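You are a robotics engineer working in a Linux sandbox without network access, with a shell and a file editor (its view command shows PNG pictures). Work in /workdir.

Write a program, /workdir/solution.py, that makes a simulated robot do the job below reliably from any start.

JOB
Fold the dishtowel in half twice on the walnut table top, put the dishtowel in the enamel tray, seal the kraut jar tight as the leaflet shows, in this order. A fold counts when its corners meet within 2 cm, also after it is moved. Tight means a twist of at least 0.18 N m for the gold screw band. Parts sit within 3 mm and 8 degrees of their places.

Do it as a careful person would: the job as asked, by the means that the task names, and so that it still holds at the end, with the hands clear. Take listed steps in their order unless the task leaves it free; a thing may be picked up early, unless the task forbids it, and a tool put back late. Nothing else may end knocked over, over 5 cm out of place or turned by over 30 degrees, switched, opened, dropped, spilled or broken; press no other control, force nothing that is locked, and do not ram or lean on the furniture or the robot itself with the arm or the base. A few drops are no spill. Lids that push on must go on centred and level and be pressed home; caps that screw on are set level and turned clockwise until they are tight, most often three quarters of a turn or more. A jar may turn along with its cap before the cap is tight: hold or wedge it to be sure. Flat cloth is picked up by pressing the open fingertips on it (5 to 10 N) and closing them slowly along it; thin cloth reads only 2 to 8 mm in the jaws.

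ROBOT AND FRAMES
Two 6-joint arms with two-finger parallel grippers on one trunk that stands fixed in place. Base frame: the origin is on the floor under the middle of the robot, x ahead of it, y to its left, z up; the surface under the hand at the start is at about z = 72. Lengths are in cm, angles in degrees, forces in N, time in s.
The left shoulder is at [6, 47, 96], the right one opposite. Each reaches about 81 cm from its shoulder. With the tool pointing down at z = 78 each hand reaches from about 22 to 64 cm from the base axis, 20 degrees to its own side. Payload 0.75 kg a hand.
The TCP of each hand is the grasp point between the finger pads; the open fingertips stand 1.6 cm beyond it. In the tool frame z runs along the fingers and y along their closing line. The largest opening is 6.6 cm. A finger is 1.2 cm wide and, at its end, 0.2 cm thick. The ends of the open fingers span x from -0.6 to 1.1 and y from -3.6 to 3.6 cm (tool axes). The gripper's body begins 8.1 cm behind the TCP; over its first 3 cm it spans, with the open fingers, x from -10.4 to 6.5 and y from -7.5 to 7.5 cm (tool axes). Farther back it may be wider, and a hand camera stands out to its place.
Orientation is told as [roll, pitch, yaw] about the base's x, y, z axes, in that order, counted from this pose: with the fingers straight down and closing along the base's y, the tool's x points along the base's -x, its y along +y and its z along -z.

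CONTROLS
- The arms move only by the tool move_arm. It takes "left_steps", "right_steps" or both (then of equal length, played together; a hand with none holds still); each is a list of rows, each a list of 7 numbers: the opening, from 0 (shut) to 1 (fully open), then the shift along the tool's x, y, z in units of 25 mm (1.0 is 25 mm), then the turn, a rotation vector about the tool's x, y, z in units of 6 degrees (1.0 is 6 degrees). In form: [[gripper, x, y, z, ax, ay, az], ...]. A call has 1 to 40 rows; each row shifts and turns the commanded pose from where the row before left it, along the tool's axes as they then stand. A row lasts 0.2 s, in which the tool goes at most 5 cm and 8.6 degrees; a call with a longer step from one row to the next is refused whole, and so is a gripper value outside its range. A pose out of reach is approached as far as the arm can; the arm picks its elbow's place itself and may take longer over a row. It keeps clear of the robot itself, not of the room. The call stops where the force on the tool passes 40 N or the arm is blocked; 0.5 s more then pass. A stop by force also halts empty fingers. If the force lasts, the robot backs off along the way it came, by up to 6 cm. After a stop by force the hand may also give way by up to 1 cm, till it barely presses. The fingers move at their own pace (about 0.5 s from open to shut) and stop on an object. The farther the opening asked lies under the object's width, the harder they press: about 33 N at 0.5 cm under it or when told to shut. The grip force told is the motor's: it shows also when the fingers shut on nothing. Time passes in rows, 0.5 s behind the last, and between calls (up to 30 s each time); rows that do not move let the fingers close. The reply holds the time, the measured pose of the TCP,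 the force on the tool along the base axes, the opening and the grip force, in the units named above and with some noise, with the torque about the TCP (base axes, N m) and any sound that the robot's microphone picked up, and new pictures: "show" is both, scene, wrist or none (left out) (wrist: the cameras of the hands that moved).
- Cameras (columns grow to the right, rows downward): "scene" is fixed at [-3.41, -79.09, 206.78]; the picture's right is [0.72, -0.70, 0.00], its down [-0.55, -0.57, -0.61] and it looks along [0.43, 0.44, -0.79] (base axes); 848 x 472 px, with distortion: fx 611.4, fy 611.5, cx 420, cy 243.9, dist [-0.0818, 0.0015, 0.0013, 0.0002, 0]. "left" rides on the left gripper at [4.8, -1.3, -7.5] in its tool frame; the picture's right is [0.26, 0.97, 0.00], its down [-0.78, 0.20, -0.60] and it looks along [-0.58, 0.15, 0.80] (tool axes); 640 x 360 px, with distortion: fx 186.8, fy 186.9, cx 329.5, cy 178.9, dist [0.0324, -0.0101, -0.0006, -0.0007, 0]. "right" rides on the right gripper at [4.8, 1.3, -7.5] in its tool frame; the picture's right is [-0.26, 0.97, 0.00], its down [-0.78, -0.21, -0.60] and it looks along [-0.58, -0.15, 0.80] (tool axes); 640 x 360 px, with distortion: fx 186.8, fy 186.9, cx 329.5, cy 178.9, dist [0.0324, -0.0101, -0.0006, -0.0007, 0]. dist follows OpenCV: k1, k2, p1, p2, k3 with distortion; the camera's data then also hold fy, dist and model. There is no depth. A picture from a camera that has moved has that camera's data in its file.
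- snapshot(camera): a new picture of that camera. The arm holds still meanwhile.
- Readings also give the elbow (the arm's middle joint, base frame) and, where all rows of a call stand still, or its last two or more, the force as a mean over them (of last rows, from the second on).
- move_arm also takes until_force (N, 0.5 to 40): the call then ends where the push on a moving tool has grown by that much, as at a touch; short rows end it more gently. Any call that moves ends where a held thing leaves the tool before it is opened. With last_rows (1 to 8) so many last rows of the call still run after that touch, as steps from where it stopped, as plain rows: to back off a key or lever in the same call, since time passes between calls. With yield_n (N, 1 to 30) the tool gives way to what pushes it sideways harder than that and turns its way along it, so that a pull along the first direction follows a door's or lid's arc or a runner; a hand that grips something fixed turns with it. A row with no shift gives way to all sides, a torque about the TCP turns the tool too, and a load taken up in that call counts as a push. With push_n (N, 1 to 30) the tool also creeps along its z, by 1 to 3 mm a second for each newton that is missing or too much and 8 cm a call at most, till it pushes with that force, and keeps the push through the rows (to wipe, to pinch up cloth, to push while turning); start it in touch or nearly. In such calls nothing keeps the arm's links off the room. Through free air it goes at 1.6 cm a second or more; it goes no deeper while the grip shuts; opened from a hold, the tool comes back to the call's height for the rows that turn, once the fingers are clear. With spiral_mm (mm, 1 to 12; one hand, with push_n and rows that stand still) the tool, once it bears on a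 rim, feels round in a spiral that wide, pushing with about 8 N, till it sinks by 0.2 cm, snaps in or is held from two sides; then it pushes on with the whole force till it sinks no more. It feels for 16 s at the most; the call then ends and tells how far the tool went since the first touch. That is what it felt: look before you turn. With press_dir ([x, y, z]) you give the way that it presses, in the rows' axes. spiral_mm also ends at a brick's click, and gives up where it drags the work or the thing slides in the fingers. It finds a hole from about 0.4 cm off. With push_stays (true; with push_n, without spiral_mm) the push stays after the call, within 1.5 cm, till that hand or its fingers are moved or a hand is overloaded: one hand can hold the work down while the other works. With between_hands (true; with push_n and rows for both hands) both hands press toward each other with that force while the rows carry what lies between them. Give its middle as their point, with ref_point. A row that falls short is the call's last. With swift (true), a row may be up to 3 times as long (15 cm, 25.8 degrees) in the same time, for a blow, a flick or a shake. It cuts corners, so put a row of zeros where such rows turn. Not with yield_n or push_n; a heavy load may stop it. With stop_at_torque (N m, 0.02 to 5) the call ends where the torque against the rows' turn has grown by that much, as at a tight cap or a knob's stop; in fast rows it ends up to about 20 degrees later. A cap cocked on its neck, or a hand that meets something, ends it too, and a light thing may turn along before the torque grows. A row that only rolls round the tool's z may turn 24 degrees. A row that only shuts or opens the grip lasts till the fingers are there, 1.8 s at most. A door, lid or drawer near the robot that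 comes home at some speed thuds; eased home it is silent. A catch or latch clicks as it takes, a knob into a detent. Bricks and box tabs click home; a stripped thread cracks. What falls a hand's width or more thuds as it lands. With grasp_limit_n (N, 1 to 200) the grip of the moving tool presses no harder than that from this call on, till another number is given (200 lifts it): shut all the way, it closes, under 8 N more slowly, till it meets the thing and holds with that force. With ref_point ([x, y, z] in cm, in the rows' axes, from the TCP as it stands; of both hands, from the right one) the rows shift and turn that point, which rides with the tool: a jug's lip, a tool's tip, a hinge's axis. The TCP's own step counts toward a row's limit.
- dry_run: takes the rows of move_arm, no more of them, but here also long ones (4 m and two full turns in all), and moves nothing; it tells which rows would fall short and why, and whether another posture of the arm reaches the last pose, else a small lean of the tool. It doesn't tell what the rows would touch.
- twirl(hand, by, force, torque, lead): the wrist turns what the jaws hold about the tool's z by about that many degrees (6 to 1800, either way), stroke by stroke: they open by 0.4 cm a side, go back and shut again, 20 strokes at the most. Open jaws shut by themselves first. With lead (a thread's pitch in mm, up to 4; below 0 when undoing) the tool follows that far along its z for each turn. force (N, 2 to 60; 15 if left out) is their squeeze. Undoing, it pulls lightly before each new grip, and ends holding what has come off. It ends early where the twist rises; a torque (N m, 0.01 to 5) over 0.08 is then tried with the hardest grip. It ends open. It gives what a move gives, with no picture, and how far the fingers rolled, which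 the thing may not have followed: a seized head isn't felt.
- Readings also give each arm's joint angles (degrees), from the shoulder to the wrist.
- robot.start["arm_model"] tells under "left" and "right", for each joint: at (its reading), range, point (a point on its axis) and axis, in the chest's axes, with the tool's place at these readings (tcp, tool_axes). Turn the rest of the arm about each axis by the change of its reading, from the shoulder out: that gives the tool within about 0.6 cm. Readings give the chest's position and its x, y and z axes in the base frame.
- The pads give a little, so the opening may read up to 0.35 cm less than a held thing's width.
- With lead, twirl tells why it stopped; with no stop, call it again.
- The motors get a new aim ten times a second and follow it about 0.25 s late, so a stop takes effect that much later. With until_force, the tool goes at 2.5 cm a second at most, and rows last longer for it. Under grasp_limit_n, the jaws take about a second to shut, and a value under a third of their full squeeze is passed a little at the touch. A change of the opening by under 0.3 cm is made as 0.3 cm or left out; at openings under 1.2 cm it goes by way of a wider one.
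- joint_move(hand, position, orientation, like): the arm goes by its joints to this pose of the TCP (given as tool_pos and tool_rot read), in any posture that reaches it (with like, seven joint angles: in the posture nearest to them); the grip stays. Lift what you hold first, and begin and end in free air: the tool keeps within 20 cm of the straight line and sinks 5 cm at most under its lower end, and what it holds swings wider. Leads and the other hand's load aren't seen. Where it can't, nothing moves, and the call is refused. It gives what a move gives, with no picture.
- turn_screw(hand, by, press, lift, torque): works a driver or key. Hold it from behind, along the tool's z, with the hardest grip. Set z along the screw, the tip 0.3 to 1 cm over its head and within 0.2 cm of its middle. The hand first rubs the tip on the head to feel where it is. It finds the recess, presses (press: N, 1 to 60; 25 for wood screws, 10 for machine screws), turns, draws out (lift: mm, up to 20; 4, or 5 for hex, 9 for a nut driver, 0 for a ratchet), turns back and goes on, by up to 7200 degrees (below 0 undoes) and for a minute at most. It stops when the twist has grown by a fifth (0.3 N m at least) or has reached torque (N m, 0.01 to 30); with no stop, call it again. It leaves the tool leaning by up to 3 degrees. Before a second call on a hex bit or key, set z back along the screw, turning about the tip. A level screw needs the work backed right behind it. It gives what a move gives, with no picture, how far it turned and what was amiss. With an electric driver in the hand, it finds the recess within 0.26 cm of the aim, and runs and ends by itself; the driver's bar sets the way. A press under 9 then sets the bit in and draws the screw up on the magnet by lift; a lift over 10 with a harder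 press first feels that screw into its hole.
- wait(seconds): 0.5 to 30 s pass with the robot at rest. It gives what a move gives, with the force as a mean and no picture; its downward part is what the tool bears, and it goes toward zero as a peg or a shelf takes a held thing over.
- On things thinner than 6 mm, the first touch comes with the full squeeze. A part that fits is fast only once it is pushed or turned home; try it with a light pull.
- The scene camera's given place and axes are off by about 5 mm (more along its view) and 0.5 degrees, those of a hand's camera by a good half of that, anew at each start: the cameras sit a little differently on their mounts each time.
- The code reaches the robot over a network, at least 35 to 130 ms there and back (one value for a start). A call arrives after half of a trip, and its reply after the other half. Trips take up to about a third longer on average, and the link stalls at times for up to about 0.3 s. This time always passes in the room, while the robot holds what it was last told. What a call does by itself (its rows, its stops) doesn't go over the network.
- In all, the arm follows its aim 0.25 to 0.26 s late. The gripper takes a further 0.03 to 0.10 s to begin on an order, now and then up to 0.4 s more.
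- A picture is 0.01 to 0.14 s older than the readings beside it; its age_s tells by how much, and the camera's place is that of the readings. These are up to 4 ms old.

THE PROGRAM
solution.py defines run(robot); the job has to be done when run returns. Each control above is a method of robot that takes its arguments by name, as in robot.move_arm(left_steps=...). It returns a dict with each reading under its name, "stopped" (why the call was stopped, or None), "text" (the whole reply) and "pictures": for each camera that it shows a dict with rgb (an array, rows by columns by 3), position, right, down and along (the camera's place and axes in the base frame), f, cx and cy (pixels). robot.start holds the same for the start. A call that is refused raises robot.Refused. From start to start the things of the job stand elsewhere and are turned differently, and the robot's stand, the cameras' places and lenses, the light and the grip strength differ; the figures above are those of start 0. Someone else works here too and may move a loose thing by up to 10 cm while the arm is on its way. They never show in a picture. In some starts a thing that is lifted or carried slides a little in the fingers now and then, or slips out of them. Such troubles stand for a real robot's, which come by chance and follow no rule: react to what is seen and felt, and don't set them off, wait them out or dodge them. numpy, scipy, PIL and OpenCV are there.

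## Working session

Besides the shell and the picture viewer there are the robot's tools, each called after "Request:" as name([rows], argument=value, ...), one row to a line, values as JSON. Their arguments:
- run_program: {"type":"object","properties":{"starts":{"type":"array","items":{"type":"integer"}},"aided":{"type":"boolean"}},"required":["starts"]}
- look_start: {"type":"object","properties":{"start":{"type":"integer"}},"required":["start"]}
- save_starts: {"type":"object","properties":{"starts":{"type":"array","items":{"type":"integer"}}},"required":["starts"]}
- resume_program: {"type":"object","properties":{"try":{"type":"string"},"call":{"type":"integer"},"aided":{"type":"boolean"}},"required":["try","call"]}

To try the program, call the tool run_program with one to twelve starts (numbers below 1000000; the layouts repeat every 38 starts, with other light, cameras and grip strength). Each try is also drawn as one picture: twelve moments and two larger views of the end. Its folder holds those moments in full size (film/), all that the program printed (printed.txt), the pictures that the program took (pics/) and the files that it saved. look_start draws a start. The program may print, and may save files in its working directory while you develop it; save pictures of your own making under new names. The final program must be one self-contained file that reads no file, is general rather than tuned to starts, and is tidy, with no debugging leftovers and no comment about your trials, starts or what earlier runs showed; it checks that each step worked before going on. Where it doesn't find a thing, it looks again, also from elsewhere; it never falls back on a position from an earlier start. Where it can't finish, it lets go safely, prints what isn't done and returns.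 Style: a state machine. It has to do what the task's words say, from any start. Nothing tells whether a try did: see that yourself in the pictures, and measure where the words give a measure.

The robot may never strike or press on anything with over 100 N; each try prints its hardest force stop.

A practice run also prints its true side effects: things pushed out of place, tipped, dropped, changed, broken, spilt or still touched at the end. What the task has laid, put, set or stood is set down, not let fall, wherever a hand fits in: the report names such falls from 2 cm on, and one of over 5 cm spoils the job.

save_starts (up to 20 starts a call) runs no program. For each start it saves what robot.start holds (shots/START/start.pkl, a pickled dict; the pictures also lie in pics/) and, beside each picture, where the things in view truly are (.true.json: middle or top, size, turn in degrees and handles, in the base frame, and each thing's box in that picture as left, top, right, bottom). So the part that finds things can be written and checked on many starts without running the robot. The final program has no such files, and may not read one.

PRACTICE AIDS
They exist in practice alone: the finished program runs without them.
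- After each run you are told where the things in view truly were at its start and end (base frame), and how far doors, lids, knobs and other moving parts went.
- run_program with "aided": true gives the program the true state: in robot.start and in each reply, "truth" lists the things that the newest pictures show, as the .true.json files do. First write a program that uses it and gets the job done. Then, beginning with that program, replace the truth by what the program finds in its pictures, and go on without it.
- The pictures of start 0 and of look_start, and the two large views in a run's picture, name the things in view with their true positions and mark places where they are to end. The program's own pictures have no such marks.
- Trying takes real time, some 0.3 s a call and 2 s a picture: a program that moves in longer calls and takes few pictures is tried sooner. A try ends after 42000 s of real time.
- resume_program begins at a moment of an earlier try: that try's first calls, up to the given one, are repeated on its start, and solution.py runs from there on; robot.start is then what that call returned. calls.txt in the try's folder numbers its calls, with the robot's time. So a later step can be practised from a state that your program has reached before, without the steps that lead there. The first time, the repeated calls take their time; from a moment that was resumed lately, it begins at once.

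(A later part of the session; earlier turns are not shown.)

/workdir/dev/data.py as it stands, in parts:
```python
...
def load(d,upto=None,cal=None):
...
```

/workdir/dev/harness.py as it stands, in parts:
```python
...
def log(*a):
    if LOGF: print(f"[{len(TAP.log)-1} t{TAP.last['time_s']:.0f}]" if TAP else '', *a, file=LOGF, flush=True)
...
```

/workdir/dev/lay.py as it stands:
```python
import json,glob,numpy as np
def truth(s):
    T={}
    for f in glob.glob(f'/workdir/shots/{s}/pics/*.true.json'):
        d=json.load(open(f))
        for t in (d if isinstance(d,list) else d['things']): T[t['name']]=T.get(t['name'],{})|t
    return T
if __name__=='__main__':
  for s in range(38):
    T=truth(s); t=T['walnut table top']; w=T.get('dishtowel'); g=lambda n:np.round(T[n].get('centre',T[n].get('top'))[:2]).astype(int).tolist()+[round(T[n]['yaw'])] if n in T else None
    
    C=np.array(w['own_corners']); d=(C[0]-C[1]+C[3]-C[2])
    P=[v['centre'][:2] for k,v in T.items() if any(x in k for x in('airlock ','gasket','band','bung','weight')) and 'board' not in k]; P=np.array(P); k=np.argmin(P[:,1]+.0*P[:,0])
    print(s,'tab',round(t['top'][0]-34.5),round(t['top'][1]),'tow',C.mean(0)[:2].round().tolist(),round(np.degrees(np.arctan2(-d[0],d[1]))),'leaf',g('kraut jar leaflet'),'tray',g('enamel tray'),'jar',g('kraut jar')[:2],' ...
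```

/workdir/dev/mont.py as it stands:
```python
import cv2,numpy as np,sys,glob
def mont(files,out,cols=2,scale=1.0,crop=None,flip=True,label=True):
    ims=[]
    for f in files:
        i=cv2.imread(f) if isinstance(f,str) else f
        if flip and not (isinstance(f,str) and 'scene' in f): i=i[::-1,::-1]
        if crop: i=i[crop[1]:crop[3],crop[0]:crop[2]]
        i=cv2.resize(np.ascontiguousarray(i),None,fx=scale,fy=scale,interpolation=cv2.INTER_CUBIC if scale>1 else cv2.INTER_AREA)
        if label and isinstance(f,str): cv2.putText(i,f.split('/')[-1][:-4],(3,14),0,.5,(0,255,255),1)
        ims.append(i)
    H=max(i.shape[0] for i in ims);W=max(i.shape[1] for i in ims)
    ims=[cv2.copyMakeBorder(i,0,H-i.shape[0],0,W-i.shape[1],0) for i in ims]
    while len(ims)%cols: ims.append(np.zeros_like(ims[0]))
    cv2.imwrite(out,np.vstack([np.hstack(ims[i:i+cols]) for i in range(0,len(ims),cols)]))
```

```bash
cd /workdir; cat src/g_seal.py dev/z1.py; cat src/d_body.py
```

```text
# ---------------------------------------------------------------- sealing the jar

SEATS = {       # what a part goes on, the height over that one's foot where it enters, how far it is led in, where it ends
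    "weight": ("jar", 11.5, 2.3, 9.2), "gasket": ("jar", 11.5, 0, 11.2), "lid": ("jar", 11.5, 0, 11.15),
    "band": ("lid", 0.9, 1.0, -0.75), "bung": ("lid", 2.0, 1.0, 1.0), "chamber": ("bung", 1.9, 1.5, 0.35),
    "bell": ("chamber", 5.1, 2.1, 2.3), "cap": ("chamber", 5.1, 0.6, 4.3),
}
TIGHT = 0.24        # N m, with a margin over what the leaflet asks for


class Sealer:
    """Fits the parts to the jar with the left hand, while the right hand's camera watches from the side."""

    def __init__(self, handler):
        self.handler, self.rig, self.scene, self.arm = handler, handler.rig, handler.scene, handler.arm
        self.stack = ["jar"]                # the jar and what is fitted to it
        self.side_shift = np.zeros(3)       # by how much the two arms disagree at the jar
        self.turned, self.idle_twist = 0, None

    @property
    def part(self):
        return PARTS[len(self.stack) - 1]

    def landmarks(self):
        return [self.scene.bodies[name] for name in self.stack if name not in ("weight", "bell")]

    def occluders(self):
        return self.scene.others() + ([self.handler.held()] if self.handler.load else [])

    def shift_stack(self, shift):
        for name in {*self.stack, *PARTS[len(self.stack) - 1:][:1]} & set(self.scene.bodies):
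            if name in self.stack or self.scene.bodies[name].foot[2] > TABLE + 8:
                self.scene.bodies[name] = self.scene.bodies[name].moved(shift)

    def target(self, height):
        return Body(self.part, self.scene.bodies[SEATS[self.part][0]].at(height))

    def height(self):
        return self.handler.held().foot[2] - self.target(0).foot[2]

    def holding(self, height):
        return bringing(self.handler.load, self.target(height), self.arm.goal[1])

    def upright(self, point, spin):
        """The pose of a vertical tool with its fingertips at a point."""
        return point + UP * FINGER, tool_axes(bearing(point - self.arm.shoulder) + spin)

    def take_post(self, distance):
        right, spot = self.rig.right, self.scene.bodies["jar"].at(13)
        pose = self.handler.viewpoint(right, spot, distance, 76, bearing(spot - right.shoulder) + 25)
        if norm(pose[0] - right.goal[0]) > 2:
            self.handler.travel(right, pose, JAWS)

    def look_down(self):
        """Two views from opposite sides, in which the camera's own errors cancel."""
        jar, load = self.scene.bodies["jar"], self.handler.load
        top = max(body.at(body.height)[2] for body in self.scene.others() if norm((body.foot - jar.foot)[:2]) < 3)
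        pose = self.upright(at_height(jar.foot, top + 3.4 + (load.foot[2] - FINGER if load else 0)), 60)
        views = [self.handler.travel(self.arm, pose, None if load else JAWS, look=True)]
        self.rig.roll(self.arm, 180)
        views.append(self.rig.look(self.arm))
        self.rig.roll(self.arm, -180)
        for view in views * bool(load):
            view.mask(load.carried(view.tool).hull())
        return views

    def locate(self):
        """Find out exactly where the jar and what is on it stand. Returns the views."""
        for _ in range(3):
            before, views = self.scene.bodies["jar"], self.look_down()
            for span in (3.2, 0.6, 0.15):
                shift, merit = best_shift(self.landmarks(), views, self.scene.others(), span)
                self.shift_stack(shift)
            jar = self.scene.bodies["jar"]
            log('locate', jar.foot - before.foot, round(merit, 2), describe(jar)) #DEV
            if merit < 0.3:
                try:
                    before = self.handler.inspect("jar")
                finally:
                    found, self.scene.bodies["jar"] = self.scene.bodies.get("jar", jar), jar
                    self.shift_stack(at_height(found.foot - jar.foot, 0))
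            elif norm(jar.foot - before.foot) < 1.0:
                for body in self.landmarks()[-2:]:
                    lean = 3 if body.name == "chamber" else 0.1
                    self.scene.bodies[body.name] = body.fitted(views, self.scene.others(), (0.2, 0.2, 0.03, lean, lean, 0.1), (2, 2, 1.5))
                return views
        raise Trouble("the jar does not keep its place")

    def side_view(self):
        """The right hand's view, made to agree with the left hand on where the jar is."""
        self.take_post(25)
        side = self.rig.look(self.rig.right)
        side.eye = side.eye + self.side_shift
        side.mask_finger(self.arm.pose, self.arm.width, np.sign((side.eye - self.arm.pose[0]) @ self.arm.pose[1][:, 1]))
        for span in (0.6, 0.12):
            shift, merit = best_shift(self.landmarks(), [side], self.occluders(), span, side.axes)
            side.eye, self.side_shift = side.eye - shift, self.side_shift - shift
        log('side', self.side_shift, round(merit, 2)) #DEV
        return side

    def fetch(self):
        handler, name = self.handler, self.part
        self.take_post(36)
        for _ in range(3):
            body = self.scene.bodies.get(name)
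            on_jar = body and body.foot[2] > TABLE + 8
            body = body if on_jar else handler.inspect(name)
            log('inspected', describe(body)) #DEV
            limit = {"weight": 0, "band": 0, "gasket": 40, "chamber": 60}.get(name, 60 if body.lean > 30 else 20)
            heading = bearing(self.target(0).foot - self.arm.shoulder) + (155 if name == "band" else 40)
            for load, pose in handler.grasps(body, limit, self.stack if on_jar else ("peg",) * (name == "gasket")):
                if over := handler.best_pose(load, self.target(SEATS[name][1]), heading, self.stack):
                    handler.pick(load, pose)
                    handler.lift()
                    return handler.travel(self.arm, bringing(handler.load, self.target(SEATS[name][1] + 1.6), over[1]))
            handler.relay(body, (0, 90) if body.lean < 120 else (90, 100), self.scene.bodies["jar"].foot)
        raise Trouble(f"the {name} cannot be taken as it lies")

    def line_up(self, afresh):
        """Hold the part just over its place, having made sure that the jar is still there."""
        rig, arm, handler, entry = self.rig, self.arm, self.handler, SEATS[self.part][1]
        axes = arm.goal[1]
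        for _ in range(2):
            if afresh:
                self.locate()
                handler.travel(arm, bringing(handler.load, self.target(entry + 1.6), axes))
            self.take_post(25)
            above = rig.move_and_look({arm: [self.holding(entry + 0.8)]}, speed=4)[0]
            shift, merit = best_shift(self.landmarks(), [above], self.occluders(), 1.2)
            before, side = self.side_shift, self.side_view()
            log('still there', shift, round(merit, 2), self.side_shift - before) #DEV
            keep(self, [above, side], self.scene.bodies[SEATS[self.part][0]]) #DEV
            if afresh or (norm(shift) < 0.45 and merit > 0.15 and norm(self.side_shift - before) < 0.3):
                break
            afresh = True
        handler.measure_load([above, side])
        rig.move({arm: [self.holding(entry + 0.25)]}, speed=3, still=1)
        rig.settle([arm], 0.05, 4)

    def insert(self):
        """Lower the part onto its place and stir it about until it sinks in."""
        rig, arm, handler = self.rig, self.arm, self.handler
        _, entry, depth, _ = SEATS[self.part]
        st = lambda tag: log(tag, handler.held().foot - self.target(entry).foot, arm.force, true_offset(self.part)) #DEV
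        st('over') #DEV
        pose = self.holding(entry - min(depth, 0.25))
        rig.move({arm: [pose, (*pose, None, -UP * 1.5 * bool(depth))]}, speed=2, free=False, still=2)
        st('down') #DEV
        if not depth:
            return
        for k, radius in enumerate(np.linspace(0.25, 0.7, 7)):
            if self.height() < entry - 0.2:
                break
            foot = handler.held().foot
            rig.play({arm: arm.stirring_rows(foot, 0.7 * at_height(self.target(0).foot - foot, 0), radius, 137 * k)})
            st(f'stir {radius:.2f}') #DEV
        if self.height() < entry - 0.2:
            pose = at_height(arm.pose[0], self.holding(entry - depth)[0][2]), arm.goal[1]
            rig.move({arm: [pose, (*pose, None, -UP * (1.5 if self.part in ("weight", "bell") else 4))]}, speed=2, free=False, still=2)
            st('sunk') #DEV
        if self.height() > entry - max(0.3, depth - 0.45):
            raise Trouble(f"the {self.part} does not go in")

    def let_go(self):
        """Release the part, which is then taken to lie in its place."""
        off = at_height(self.handler.held().foot - self.target(0).foot, 0)
        self.rig.move({self.arm: [(self.arm.pose[0], self.arm.goal[1])]}, speed=2, free=False, still=1)
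        self.handler.release(self.part, 0.6 if self.part == "weight" else 1.2)
        if self.part == "band":
            self.shift_stack(off)
        self.scene.bodies[self.part] = self.target(SEATS[self.part][3])
        log('let go', true_offset(self.part)) #DEV

    def twist(self, degrees, pace, push):
        """Turn the band while pressing the jar to the table. Returns the twist beyond that of running free."""
        rig, arm = self.rig, self.arm
        rig.move({arm: [(arm.pose[0] - 0.2 * UP, arm.goal[1], None, -UP * push)]}, speed=2, free=False, still=1, may_stop=True)
        before, height = arm.q[5], arm.pose[0][2]
        rig.roll(arm, degrees, pace, stop_at_torque=TIGHT + 0.1)
        self.turned += abs(arm.q[5] - before)
        if self.idle_twist is None:
            self.idle_twist = np.clip(arm.torque[2], 0.05, 0.2)
        log('twist', degrees, push, round(arm.q[5]), round(arm.pose[0][2] - height, 2), round(self.height(), 2), arm.torque, arm.force, TAP.T['gold screw band']['yaw'], TAP.T['kraut jar']['yaw'], true_offset('band')) #DEV
        if self.height() < -1.55 or arm.width < 5:
            raise Trouble("the fingers have slid on the band")
        return TIGHT if rig.stopped and "torque" in rig.stopped else arm.torque[2] - self.idle_twist

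    def screw(self):
        """One stroke of screwing the band on. Returns whether it is tight."""
        rig, arm, handler = self.rig, self.arm, self.handler
        if not handler.load:
            band = self.scene.bodies["band"]
            self.scene.bodies["band"] = band = band.moved(UP * max(0.6 - self.turned / 850, 0))
            rig.roll(arm, min(arm.q[5] - 155, -1))
            handler.pick(nominal_load("band", 0), self.upright(band.at(0.5), 155))
            self.shift_stack(at_height(handler.held().foot - self.target(0).foot, 0))
        tight = False
        while arm.q[5] > -140 and not tight:
            if self.twist(min(arm.q[5] + 160, 60 if self.turned > 300 else 110), 15, 6) > 0.09 or self.turned > 620:
                for push in (12, 15, 18):
                    if tight := arm.q[5] > -150 and self.twist(15, 4, push) >= TIGHT:
                        break
        self.let_go()
        return tight and self.turned > 240

    def centre(self):
        """Squeeze the part together with the neck, which is just as wide, so that it drops into place."""
        rig, arm, jar = self.rig, self.arm, self.scene.bodies["jar"]
        rig.move({arm: [(*self.upright(jar.at(14.5), 60), JAWS)]}, still=1)
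        for spin in (60, 0, -60):
            rig.move({arm: [self.upright(jar.at(10.4), spin)]}, speed=10, still=1)
            rig.grip([arm], 0, 0, grasp_limit_n=14)
            rig.grip([arm], JAWS)
        rig.move({arm: [raised(arm.goal, 4)]}, speed=10)
        log('centred', true_offset(self.part)) #DEV

    def press_home(self, body, most):
        """Push a part in with the fingertips on its top. Returns whether it was heard to snap."""
        rig, arm = self.rig, self.arm
        pose, heard = self.upright(body.at(body.height), 60), False
        rig.move({arm: [(*raised(pose, 3), 1.0 * (body.name != "chamber")), raised(pose, 1.2)]}, speed=8, still=1)
        rig.settle([arm], 0.08, 3)
        for push in range(2, most + 1, 4):
            reply = rig.move({arm: [(*pose, None, -UP * push)]}, speed=3, free=False, still=2, may_stop=True)
            log('push', push, arm.pose[0] - pose[0], arm.force, true_offset(self.part)) #DEV
            if (heard := "heard" in reply) or rig.stopped or arm.force[2] > 34:
                break
        rig.move({arm: [(arm.pose[0], pose[1]), raised(pose, 3)]}, speed=6, free=False)
        return heard

    def examine(self):
        """The part as it is seen to lie on the jar, and how far that is from its place."""
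        views = self.locate() + [self.side_view()]
        keep(self, views[1:], self.scene.bodies[SEATS[self.part][0]]) #DEV
        others, place = self.scene.others(), self.target(SEATS[self.part][3])
        body = place.aligned(views[:2], others, 1.0).aligned(views, others, 0.6, np.eye(3)[:, [2, 0, 1]])
        body = body.fitted(views, others, (0.2, 0.2, 0.2, 3, 3, 3))
        log('examined', body.middle - place.middle, describe(body), true_offset(self.part)) #DEV
        return body, body.middle - place.middle

    def finish(self):
        """Check that the part is in its place, and help it there if it is not."""
        name, home = self.part, self.part != "cap"
        for _ in range(3):
            body, off = self.examine()
            if name != "weight" and body.merit < 0.25:
                del self.scene.bodies[name]
                raise Trouble(f"the {name} is not on the jar")
            placed = name == "weight" or (norm(off[:2]) < (0.4 if name == "bell" else 0.25) and abs(off[2]) < 0.35 and body.lean < 7)
            if placed and home:
                if name != "weight":
                    self.scene.bodies[name] = body if name == "chamber" else Body(name, at_height(body.foot, body.foot[2] - off[2]))
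                return self.stack.append(name)
            self.scene.bodies[name] = body
            if name in ("gasket", "lid"):
                self.centre()
            elif name in ("bung", "chamber", "cap") and norm(off[:2]) < 0.5 and body.lean < 15:
                home = self.press_home(body, 26 if name == "cap" else 6) or home or self.arm.force[2] > 30
            else:
                break
        raise Trouble(f"the {name} does not sit right")
PUSH,TORQUE={0:(12,.3),3:(16,.3),6:(16,.5),4:(20,.4)}.get(START,(16,.35))
def dump_towel(rig,h,views):
    R=rig.right; c,A,k=find_rectangle(views,'towel',(30,40),72.2,((15,-40),(75,35))); h.scene.near_edge=c[0]-17
    p=at_height(c+[-2,-14,0],TABLE+.2+FINGER); B=tool_axes(90,0); tray=h.scene.boxes['tray'].middle
    h.travel(R,(p+UP*3,B),6)
    for k in range(3):
        rig.move({R:[(p,B,6),(p,B,None,-UP*10)]},speed=5,free=False,still=1); rig.grip([R],4,2,0,0); rig.move({R:[(p+UP*3,B)]},speed=6,free=False,may_stop=True)
        if R.width>.1: break
    q=np.array([min(tray[0],50),tray[1]-6,84]); rig.move({R:[(p+[0,-8,8],B),(q,B),(q+[0,-8,-2],B)]},free=False,may_stop=True); rig.grip([R],JAWS); rig.move({R:[(np.array([36,-30,95.]),tool_axes(60,20))]})
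def start_job(tap):
    rig=new_rig(tap); scene,views=cached_calibration(rig); h=Handler(rig,scene); L,R=rig.arms
    rig.move({R:[(np.array([34,-24,96.]),tool_axes(45,10))]})
    views=h.overview()
    for n in ['jar']+PARTS: log(describe(scene.bodies[n]) if scene.search(n,views) else 'MISSING '+n)
    scene.add_board(views); log('board',scene.boxes['board'].middle,tap.T.get(NAMES['board'],{}).get('centre'))
    return rig,scene,h,views
def experiment(tap):
    rig,scene,h,views=start_job(tap); L,R=rig.arms
    views=views+[h.look_at(R,np.array([45,-8,72.]),32,10,60)]
    dump_towel(rig,h,views)
    for k in range(4):
        try: h.move_jar(); break
        except Trouble as e:
            log('TROUBLE',e); h.release('jar')
    s=Sealer(h); s.measure_stack(s.look_down())
    for n in PARTS:
        log('=====',n)
        for k in range(3):
            try: s.fit(n); break
            except Trouble as e:
                log('TROUBLE',e)
                if h.load:
                    if L.width>.3: raise
                    h.load=None; scene.search(n,h.overview())
        else: return


# ---------------------------------------------------------------- the jar and its parts

SHAPES = {      # rings of inner radius, outer radius, bottom and top
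    "jar": ((0, 3.9, 0, 0.2), (0, 4.1, 0.2, 7.8), (0, 3.93, 7.8, 8.5), (0, 3.63, 8.5, 9.1), (0, 3.18, 9.1, 9.55),
            (0, 2.55, 9.55, 11.2), (0, 2.07, 11.2, 11.5)),
    "weight": ((0, 1.78, 0, 0.74), (0, 0.475, 0.74, 2.0)),
    "gasket": ((2.13, 2.55, 0, 0.4),),
    "lid": ((0.67, 1.8, 0, 0.5), (0.67, 2.55, 0.5, 0.9), (0.67, 1.19, 0.9, 2.0)),
    "band": ((2.6, 2.88, 0, 1.7), (1.7, 2.88, 1.7, 1.9)),
    "bung": ((0.42, 0.63, 0, 1.0), (0.42, 1.1, 1.0, 1.9)),
    "chamber": ((0, 0.37, 0, 1.4), (0, 1.6, 1.4, 1.6), (1.34, 1.6, 1.6, 5.1), (0, 0.41, 1.6, 4.5)),
    "bell": ((0.78, 0.95, 0, 2.9), (0, 0.95, 2.9, 3.05)),
    "cap": ((1.64, 1.9, 0, 1.35), (0, 1.9, 1.35, 1.58)),
}
PARTS = list(SHAPES)[1:]        # in the leaflet's order
LEANS = {"jar": (), "gasket": (), "weight": (135,), "lid": (125, 180), "bung": (65, 90, 180), "chamber": (20, 90, 180)}


@functools.cache
def outline_samples(name):
    """Rows of radius, height, angle, side (of a contour; 0 on a circle) and length."""
    rings = SHAPES[name]
    circles = [(r, z) for ring in rings for r in ring[:2] for z in ring[2:] if r]
    rows = []
    for r, z in (circle for circle in circles if circles.count(circle) == 1):
        count = int(16 + 16 * r)
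        rows += [(r, z, 2 * np.pi * k / count, 0, 2 * np.pi * r / count) for k in range(count)]
    for _, r, bottom, top in rings:
        count = int(np.ceil((top - bottom) / 0.3))
        rows += [(r, bottom + (top - bottom) * (k + 0.5) / count, 0, side, (top - bottom) / count)
                 for k in range(count) for side in (1, -1)]
    return np.array(rows)


class Body:
    """One of the round things, at a pose given by its foot and its axis."""

    def __init__(self, name, foot, axis=UP):
        self.name, self.foot, self.axis = name, np.array(foot, float), unit(axis)
        self.rings = np.array(SHAPES[name])
        self.radius, self.height = self.rings[:, 1].max(), self.rings[:, 3].max()
        self.middle = self.at(self.height / 2)
        self.lean = angle(self.axis, UP)
        self.merit = 0.0

    def at(self, height):
        return self.foot + self.axis * height

    def moved(self, shift, rotation=np.eye(3)):
        """The body turned about its middle and shifted."""
        axis = rotation @ self.axis
        return Body(self.name, self.middle + shift - axis * self.height / 2, axis)

    def bottom(self):
        heights = self.rings[:, 2:] * self.axis[2] - self.rings[:, 1:2] * norm(self.axis[:2])
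        return self.foot[2] + heights.min()

    def resting(self, z):
        return self.moved(UP * (z - self.bottom()))

    def carried(self, pose):
        """The body, given in a tool's frame, with the tool at this pose."""
        return Body(self.name, pose[0] + pose[1] @ self.foot, pose[1] @ self.axis)

    def seen_from(self, pose):
        return Body(self.name, (self.foot - pose[0]) @ pose[1], self.axis @ pose[1])

    def distance(self, points):
        height = (points - self.foot) @ self.axis
        radius = norm(points - self.at(height[..., None]))
        _, outer, bottom, top = self.rings.T
        beside, beyond = radius[..., None] - outer, np.abs(height[..., None] - (top + bottom) / 2) - (top - bottom) / 2
        return box_distance(np.stack([beside, beyond], -1)).min(-1)

    def hull(self):
        return np.vstack([self.circle(outer, z, int(8 + 4 * outer))
                          for _, outer, bottom, top in self.rings for z in np.linspace(bottom, top, int(top - bottom) + 2)])

    def circle(self, radius, height, count=12):
        angles = np.linspace(0, 2 * np.pi, count, endpoint=False)
        return self.at(height) + radius * np.c_[np.cos(angles), np.sin(angles), 0 * angles] @ swing(UP, self.axis).T

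    def hides(self, points, eye):
        rays = unit(eye - points)
        start = points + 0.09 * rays - self.foot
        height, climb = start @ self.axis, rays @ self.axis + 1e-9
        start, rays = start - height[:, None] * self.axis, rays - climb[:, None] * self.axis
        nearest = -np.sum(start * rays, 1) / (np.sum(rays * rays, 1) + 1e-9)
        hidden = np.zeros(len(points), bool)
        for inner, outer, bottom, top in self.rings:
            enter, leave = np.sort([(bottom + 0.03 - height) / climb, (top - 0.03 - height) / climb], 0)
            enter = np.maximum(enter, 0)
            least, first, last = (norm(start + t[:, None] * rays) for t in (np.clip(nearest, enter, leave), enter, leave))
            hidden |= (leave > enter) & (least < outer - 0.03) & (np.maximum(first, last) > inner + 0.03)
        return hidden

    def edges(self, view, others):
        """Points, tangents and lengths of the edges that a view should show."""
        radius, height, phase, side, length = outline_samples(self.name).T
        toward_eye = np.cross(self.axis, np.cross(view.eye - self.foot, self.axis))
        front, beside = unit(toward_eye), unit(np.cross(self.axis, toward_eye))
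        phase = (phase + side * np.arccos(np.minimum(radius / norm(toward_eye), 1)))[:, None]
        points = self.at(height[:, None]) + radius[:, None] * (np.cos(phase) * front + np.sin(phase) * beside)
        tangents = np.where(side[:, None] != 0, self.axis, np.cos(phase) * beside - np.sin(phase) * front)
        seen = view.shows(view.project(points)) & ((side == 0) | (radius < norm(toward_eye)))
        for body in [self] + self.behind(view, others):
            seen &= ~body.hides(points, view.eye)
        if self.name == "jar":      # of the glass only the silhouette shows
            seen &= ~self.hides(points, 2 * points - view.eye)
        return points[seen], tangents[seen], length[seen]

    def behind(self, view, others):
        """The other bodies that may be in the way."""
        sight = unit(self.middle - view.eye)
        return [other for other in others if other.name != self.name
                and norm(np.cross(other.middle - view.eye, sight)) < self.size() + other.size()]

    def size(self):
        return np.hypot(self.radius, self.height / 2)

    def best_views(self, views, others, count=4):
        worth = [self.edges(view, others)[2].sum() / norm(view.eye - self.middle) ** 1.5 for view in views]
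        return [views[k] for k in np.argsort(worth)[::-1][:count] if worth[k] > 0.3 * max(worth)]

    def merits(self, views, others, shifts=np.zeros((1, 3))):
        """How well the edges and the colour agree with the views, for each of these shifts."""
        inner = np.vstack([self.circle((a + b) / 2, (c + d) / 2) for a, b, c, d in self.rings])
        total = np.zeros(len(shifts))
        for view in views:
            points, tangents, length = self.edges(view, others)
            if len(points) < 8:
                continue
            pixels, normals = view.normals(points, tangents)
            length = length * norm(np.cross(tangents, unit(points - view.eye)))
            clarity = view.edginess(pixels + np.tensordot(shifts, view.flow(points), 1), normals)
            total += (clarity - 0.2) @ length / (0.6 * length.sum() + min(4 * self.size(), 12))
            pixels = view.project(inner)
            colour = view.sample(pixels + np.tensordot(shifts, view.flow(inner), 1), view.likeness(self.name))
            total += 0.4 * (colour * view.shows(pixels)).mean(1)
        return total / max(len(views), 1)

    def aligned(self, views, others, span=1.2, frame=np.eye(3)):
        """The body slid along the frame's first two axes to where it agrees best."""
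        shift, merit = best_shift([self], views, others, span, frame)
        body = self.moved(shift)
        body.merit = merit
        return body

    def fitted(self, views, others, slack, reaches=(4, 3, 2, 2, 1.5, 1.5), frame=np.eye(3)):
        """The body fitted to the edges in the views; slack is the doubt in shift and turn along the frame's axes."""
        body, change = self, np.zeros(6)
        for reach in reaches:
            system = np.diag(np.asarray(slack, float) ** -2)
            slope = -system @ change
            for view in views:
                points, tangents, length = body.edges(view, others)
                if len(points) < 8:
                    continue
                pixels, normals = view.normals(points, tangents)
                offset, weight = view.nearest_edges(pixels, normals, reach)
                pull = np.sum(view.flow(points) * normals, 2).T @ frame
                rows = np.c_[pull, np.radians(np.cross((points - body.middle) @ frame, pull))]
                weight *= 3 * length / (1 + (offset / (0.4 * reach)) ** 2) ** 2
                system += rows.T * weight @ rows
                slope += rows.T @ (weight * offset)
            change = change + np.linalg.solve(system, slope)
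            body = self.moved(frame @ change[:3], turn(frame @ change[3:]))
        body.merit = body.merits(views, others)[0]
        return body


def best_shift(bodies, views, others, span, frame=np.eye(3)):
    """The common shift along the frame's first two axes with which the bodies agree best, and its merit."""
    shifts = grid((-span, -span), (1.01 * span, 1.01 * span), span / 8, 0).reshape(-1, 3) @ frame.T
    merits = np.mean([body.merits(views, others, shifts) for body in bodies], 0)
    return shifts[merits.argmax()], merits.max()


def likely_spots(name, views, low, high, count):
    """Places where the views show a patch of a body's colour and size."""
    body = Body(name, np.zeros(3))
    heights = {"gasket": [2.6], "chamber": [2.2], "jar": [1, 4, 7]}.get(name, [0.6 * body.height])
    layers = [grid(low, high, 0.25, TABLE + height) for height in heights]
    points, (likeness, seen) = np.mean(layers, 0), np.mean([from_above(views, layer, name) for layer in layers], 0)
    distance = norm(grid((-6, -6), (6.01, 6.01), 0.25, 0))
    inside = (distance < body.radius - 0.1) & (distance > body.rings[-1, 0] * (name in ("gasket", "band")))
    around = (distance > body.radius + 0.4) & (distance < body.radius + 1.5)
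    contrast = cv2.filter2D(likeness, -1, inside / inside.sum() - around / around.sum() / len(layers)) * np.minimum(seen / 0.3, 1)
    peaks = (contrast == ndimage.maximum_filter(contrast, 11)) & (contrast > 0.03)
    return points[peaks][np.argsort(-contrast[peaks])[:count]]


def identify(name, spot, views, others):
    """The pose of a body near a spot that agrees best with the views."""
    floors = {"gasket": (0, 2.2), "jar": (0,)}.get(name, (0, 1.0))
    leans = [(0, 0)] + [(lean, heading) for lean in LEANS.get(name, (90, 180))
                        for heading in range(0, 360, 360 if lean == 180 else 30)]
    guesses = [Body(name, spot, turn(np.cross(UP, toward(heading)) * lean) @ UP) for lean, heading in leans]
    guesses = [guess.moved(spot - guess.middle).resting(TABLE + floor) for guess in guesses
               for floor in (floors if guess.lean < 30 else floors[:1])]
    views = guesses[0].best_views(views, others)
    if name == "jar":
        guesses = [guesses[0].aligned(views, others, 2.4)]
    guesses = sorted((guess.aligned(views, others) for guess in guesses), key=lambda guess: -guess.merit)
    level = [guess for guess in guesses if guess.lean in (0, 180)]
    fits = [guess.fitted(views, others, (1, 1, 0.2, 0.3, 0.3, 1)) for guess in level[:2]]
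    for guess in [guess for guess in guesses if guess not in level][:3]:
        fits.append(guess.fitted(views, others, (1, 1, 0.2, 4, 4, 15)))
        fits[-1].merit -= 0.03
    return max(fits, key=lambda fit: fit.merit - (0.12 if name in ("bell", "cap") else 0.06) * (fit.lean > 150))
```

```bash
cd /workdir; cat dev/cw.py dev/pk.py; head -20 runs/031_start0/log.txt | cut -c1-220; python3 dev/lay.py | head -12 | cut -c1-200
```

```text
import pickle,sys,numpy as np
d=sys.argv[1]; a,b=map(int,sys.argv[2:4])
L=pickle.load(open(f'/workdir/runs/{d}/log.pkl','rb'))
for i in range(a,min(b+1,len(L))):
    n,k,r,_=L[i]
    if 'time_s' not in r: continue
    T={t['name']:t for t in r.get('truth') or []}
    c=T.get('dishtowel',{}).get('own_corners')
    print(i,n[:4],r['time_s'],*[f"{s[0]}{r[s+'_tool_pos']} w{r[s+'_gripper_width']} F{np.round(r[s+'_wrist_force']).astype(int).tolist()}" for s in (sys.argv[4:] or ('left','right')) if s+'_tool_pos' in r],c and [x[:2] for x in c],(r.get('stopped') or '')[:40])
# pk.py RUN TAG[:side] starts... -> v/a.png : the picture taken at a logged tag
import sys,re,pickle; sys.path.insert(0,'/workdir/dev')
from mont import *
run,cols,sc=sys.argv[1],int(sys.argv[2]),float(sys.argv[3]); ims=[]
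for s in sys.argv[5:]:
    d=f'/workdir/runs/{run}_start{s}'; L=pickle.load(open(d+'/log.pkl','rb')); T=open(d+'/log.txt').read()
    for tag in sys.argv[4].split(','):
        tag,side=tag.split(':'); m=re.search(r'\[(\d+) t\d+\] '+tag,T)
        if not m: continue
        i=int(m[1])
        while side not in (L[i][2].get('pictures') or {}): i-=1
        im=np.ascontiguousarray(L[i][2]['pictures'][side]['rgb'][::-1,::-1,::-1]); cv2.putText(im,f'{s} {tag} {i}',(3,20),0,.7,(0,255,255),2); ims.append(im)
mont(ims,'/workdir/v/a.png',cols,sc,flip=False)
[0 t0] (40, 2.4, 7, 0, 'rim', -1, 0)
[2 t5] strip [38.5  -6.78  0.  ] 90 2.7500000000000036 (np.float64(2.4000000000000004), array([ 38.5 , -10.67,   0.  ]))
[6 t14] flat err [ 0.45 -0.45] -1.5 39.7 29.4
[17 t42] laid [9.1 0.8] c0(+20.3,+7.5,0.1) c3(+14.7,+0.3,0.1) c2(-19.8,+7.4,0.1) c1(-19.0,+7.4,0.2)
[19 t45] pin 0 38
[21 t50] pinned [8.9 0.7] c0(+20.4,+7.2,0.1) c3(+14.7,+0.3,0.1) c2(-19.9,+7.2,0.1) c1(-19.2,+7.2,0.3)
[25 t60] slid [8.9 0.6] c0(+20.4,+7.2,0.1) c3(+14.7,+0.3,0.1) c2(-19.2,+8.2,0.1) c1(-18.6,+8.1,0.3)
[28 t64] gripped [8.9 0.7] c0(+20.4,+7.1,0.1) c3(+14.7,+0.3,0.1) c2(-19.7,+7.8,0.5) c1(-19.1,+7.5,0.5)
[31 t76] dragged REL c0(+2.3,+2.8) c3(-2.2,-2.8) c2(-31.8,+3.5) c1(-29.6,+3.7) max 37.2 z [0.1, 0.1, 15.1, 15.9] top 88.9 m [34.3, -15.4] w 0.26
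[31 t76] left corner err 1.4 2.87 heading 91.6
[32 t80] landing [ 38.75 -16.22   0.  ] 88.97761908548267 35
[34 t84] falling REL c0(+2.3,+2.8) c3(-2.3,-2.8) c2(-5.5,+0.5) c1(-5.1,-1.8) max 12.9 z [0.1, 0.1, 10.1, 8.9] top 85.7 m [34.3, -15.4] w 0.26
[36 t87] landed REL c0(+3.2,+3.0) c3(-3.2,-3.0) c2(+1.1,+2.1) c1(+0.9,+1.9) max 8.8 z [0.1, 0.0, 1.2, 0.7] top 75.3 m [34.0, -14.9] w 0.26
[40 t98] packet REL c0(+3.1,+3.1) c3(-3.1,-3.1) c2(+1.0,+2.3) c1(+0.9,+2.2) max 8.8 z [0.1, 0.1, 0.4, 0.3] top 74.8 m [33.9, -15.0] w 6.6
[40 t98] fitted [ 38.28 -22.48] 99 20.0 13.6 corners at [8.72 4.19] [[30.9, -11.8, 72.1], [30.6, -32.5, 72.1], [45.7, -32.6, 73.1], [45.0, -13.2, 74.0]]
[40 t98] tray [ 0.91 -0.41  0.  ] 5
[45 t106] scooped REL c0(+3.6,+2.5) c3(-3.6,-2.5) c2(+1.4,+2.1) c1(+1.2,+2.0) max 8.7 z [0.1, 0.1, 0.4, 0.3] top 75.1 m [33.8, -14.4] w 6.0
[47 t109] taken REL c0(+3.5,+2.5) c3(-3.5,-2.5) c2(-0.1,+2.4) c1(+0.4,+2.2) max 8.6 z [0.1, 0.1, 0.4, 0.3] top 75.4 m [33.7, -14.2] w 0.45
[50 t119] hanging REL c0(-1.0,-1.8) c3(+1.0,+1.8) c2(-1.4,-1.4) c1(-1.2,-0.8) max 4.7 z [2.4, 4.8, 6.5, 5.9] top 97.0 m [47.2, -30.3] w 0.32
[52 t123] halfway REL c0(-0.2,-1.7) c3(+0.2,+1.7) c2(-8.0,-0.2) c1(-3.3,+0.7) max 8.9 z [0.1, 3.5, 0.5, 0.5] top 84.2 m [49.8, -30.2] w 0.32
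0 tab 30 -3 tow [51.0, -5.0] 0 leaf None tray [62, -42, -114] jar [68, 20] part [51.0, 23.0]
1 tab 30 -3 tow [51.0, -5.0] 0 leaf None tray [59, -41, -93] jar [65, 22] part [35.0, 14.0]
2 tab 24 -8 tow [44.0, -9.0] -3 leaf None tray [51, -46, -73] jar [62, 20] part [45.0, 16.0]
3 tab 24 2 tow [46.0, 0.0] 0 leaf None tray [51, -34, -96] jar [51, 30] part [62.0, 26.0]
4 tab 24 2 tow [46.0, 0.0] 0 leaf None tray [53, -38, -89] jar [57, 26] part [35.0, 26.0]
5 tab 24 2 tow [44.0, 0.0] 3 leaf [76, 0, -83] tray None jar [53, 33] part [41.0, 24.0]
6 tab 24 -3 tow [46.0, -6.0] 3 leaf None tray [44, -44, -79] jar [60, 21] part [49.0, 20.0]
7 tab 24 2 tow [43.0, 1.0] -1 leaf None tray [50, -39, -117] jar [49, 30] part [28.0, 26.0]
8 tab 24 -8 tow [49.0, -11.0] 0 leaf None tray [54, -47, -83] jar [62, 20] part [46.0, 12.0]
9 tab 24 2 tow [46.0, 0.0] 0 leaf None tray [54, -39, -70] jar [59, 26] part [37.0, 18.0]
10 tab 24 -8 tow [46.0, -10.0] 0 leaf None tray [50, -49, -66] jar [44, 17] part [31.0, 18.0]
11 tab 20 -3 tow [41.0, -5.0] 0 leaf [74, -1, -94] tray [53, -42, -64] jar [50, 23] part [33.0, 16.0]
```

```bash
cd /workdir; python3 - <<'E'
import pickle,numpy as np
for d in ('031_start0','031_start4'):
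  L=pickle.load(open(f'runs/{d}/log.pkl','rb'))
  for i in range(7,18):
    n,k,r,_=L[i]
    T={t['name']:t for t in r.get('truth') or []}
    c=T.get('dishtowel',{}).get('own_corners')
    if 'left_tool_pos' in r: print(i,r['time_s'],np.round(r['left_tool_pos']).tolist(),r['left_gripper_width'],r['right_gripper_width'],c)
E
ls runs/031_start0/film | head -20
```

```text
7 18.5 [51.0, 10.0, 76.0] 6.0 6.0 [[35.7, 15.8, 72.1], [35.7, -24.4, 72.1], [65.5, -25.4, 72.1], [65.4, 14.9, 72.1]]
8 19.7 [51.0, 10.0, 77.0] 6.0 6.0 [[35.7, 15.8, 72.1], [35.7, -24.4, 72.1], [65.5, -25.4, 72.1], [65.4, 14.9, 72.1]]
9 20.9 [51.0, 9.0, 76.0] 6.0 6.0 [[35.7, 15.8, 72.1], [35.7, -24.4, 72.1], [65.5, -25.4, 72.1], [65.4, 14.9, 72.1]]
10 23.0 [51.0, 10.0, 73.0] 6.0 6.01 [[35.8, 15.8, 72.1], [35.7, -24.4, 72.1], [65.5, -25.4, 72.1], [65.4, 14.9, 72.1]]
11 30.4 [51.0, 9.0, 73.0] 0.46 0.53 [[38.5, 15.9, 72.1], [38.1, -24.4, 72.1], [63.1, -25.4, 72.1], [62.6, 14.8, 72.1]]
12 32.4 [51.0, 9.0, 75.0] 0.2 0.2 [[38.9, 16.1, 72.1], [37.8, -24.2, 72.1], [63.0, -25.5, 72.1], [63.1, 14.7, 72.1]]
13 34.7 [51.0, 10.0, 89.0] 0.2 0.2 [[51.8, 15.6, 74.1], [49.5, -23.7, 73.9], [50.8, -25.1, 74.0], [53.3, 12.8, 74.1]]
14 38.7 [27.0, 9.0, 88.0] 0.2 0.2 [[25.7, 14.2, 74.3], [25.0, -25.6, 74.3], [26.4, -26.6, 74.1], [26.8, 11.7, 73.9]]
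15 42.3 [43.0, 8.0, 74.0] 0.2 0.2 [[30.9, 13.5, 72.1], [31.1, -25.8, 72.2], [31.1, -26.6, 72.1], [38.2, 7.9, 72.1]]
7 18.8 [46.0, 15.0, 76.0] 6.0 6.0 [[30.7, 20.8, 72.1], [30.7, -19.4, 72.1], [60.5, -20.4, 72.1], [60.4, 19.9, 72.1]]
8 19.9 [46.0, 15.0, 76.0] 6.0 6.0 [[30.7, 20.8, 72.1], [30.7, -19.4, 72.1], [60.5, -20.4, 72.1], [60.4, 19.9, 72.1]]
9 22.1 [46.0, 15.0, 74.0] 5.99 5.99 [[30.8, 20.8, 72.1], [30.7, -19.4, 72.1], [60.4, -20.4, 72.1], [60.3, 19.8, 72.1]]
10 29.7 [46.0, 15.0, 74.0] 0.23 0.53 [[33.6, 20.9, 72.1], [33.0, -19.3, 72.1], [58.1, -20.5, 72.1], [58.0, 19.7, 72.1]]
11 31.7 [46.0, 15.0, 75.0] 0.21 0.21 [[33.4, 20.9, 72.1], [33.1, -19.3, 72.1], [58.3, -20.4, 72.1], [58.0, 19.7, 72.1]]
12 34.1 [46.0, 15.0, 88.0] 0.21 0.21 [[47.4, 20.1, 73.7], [44.2, -18.9, 73.7], [45.8, -20.3, 73.7], [46.6, 18.3, 73.4]]
13 38.0 [23.0, 14.0, 88.0] 0.21 0.21 [[21.2, 19.9, 74.0], [20.7, -19.9, 74.1], [22.7, -21.0, 73.7], [21.5, 17.8, 73.6]]
14 41.6 [40.0, 15.0, 74.0] 0.21 0.21 [[26.7, 20.2, 72.1], [27.0, -20.0, 72.2], [27.1, -20.7, 72.1], [26.6, 18.0, 72.1]]
17 43.0 [40.0, 15.0, 74.0] 3.0 0.21 [[26.8, 19.8, 72.1], [27.3, -20.3, 72.2], [27.4, -21.0, 72.1], [26.9, 18.0, 72.1]]
00_0s.png
01_11s.png
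02_18s.png
03_39s.png
04_52s.png
05_64s.png
06_72s.png
07_87s.png
08_101s.png
09_119s.png
10_126s.png
11_139s.png
```

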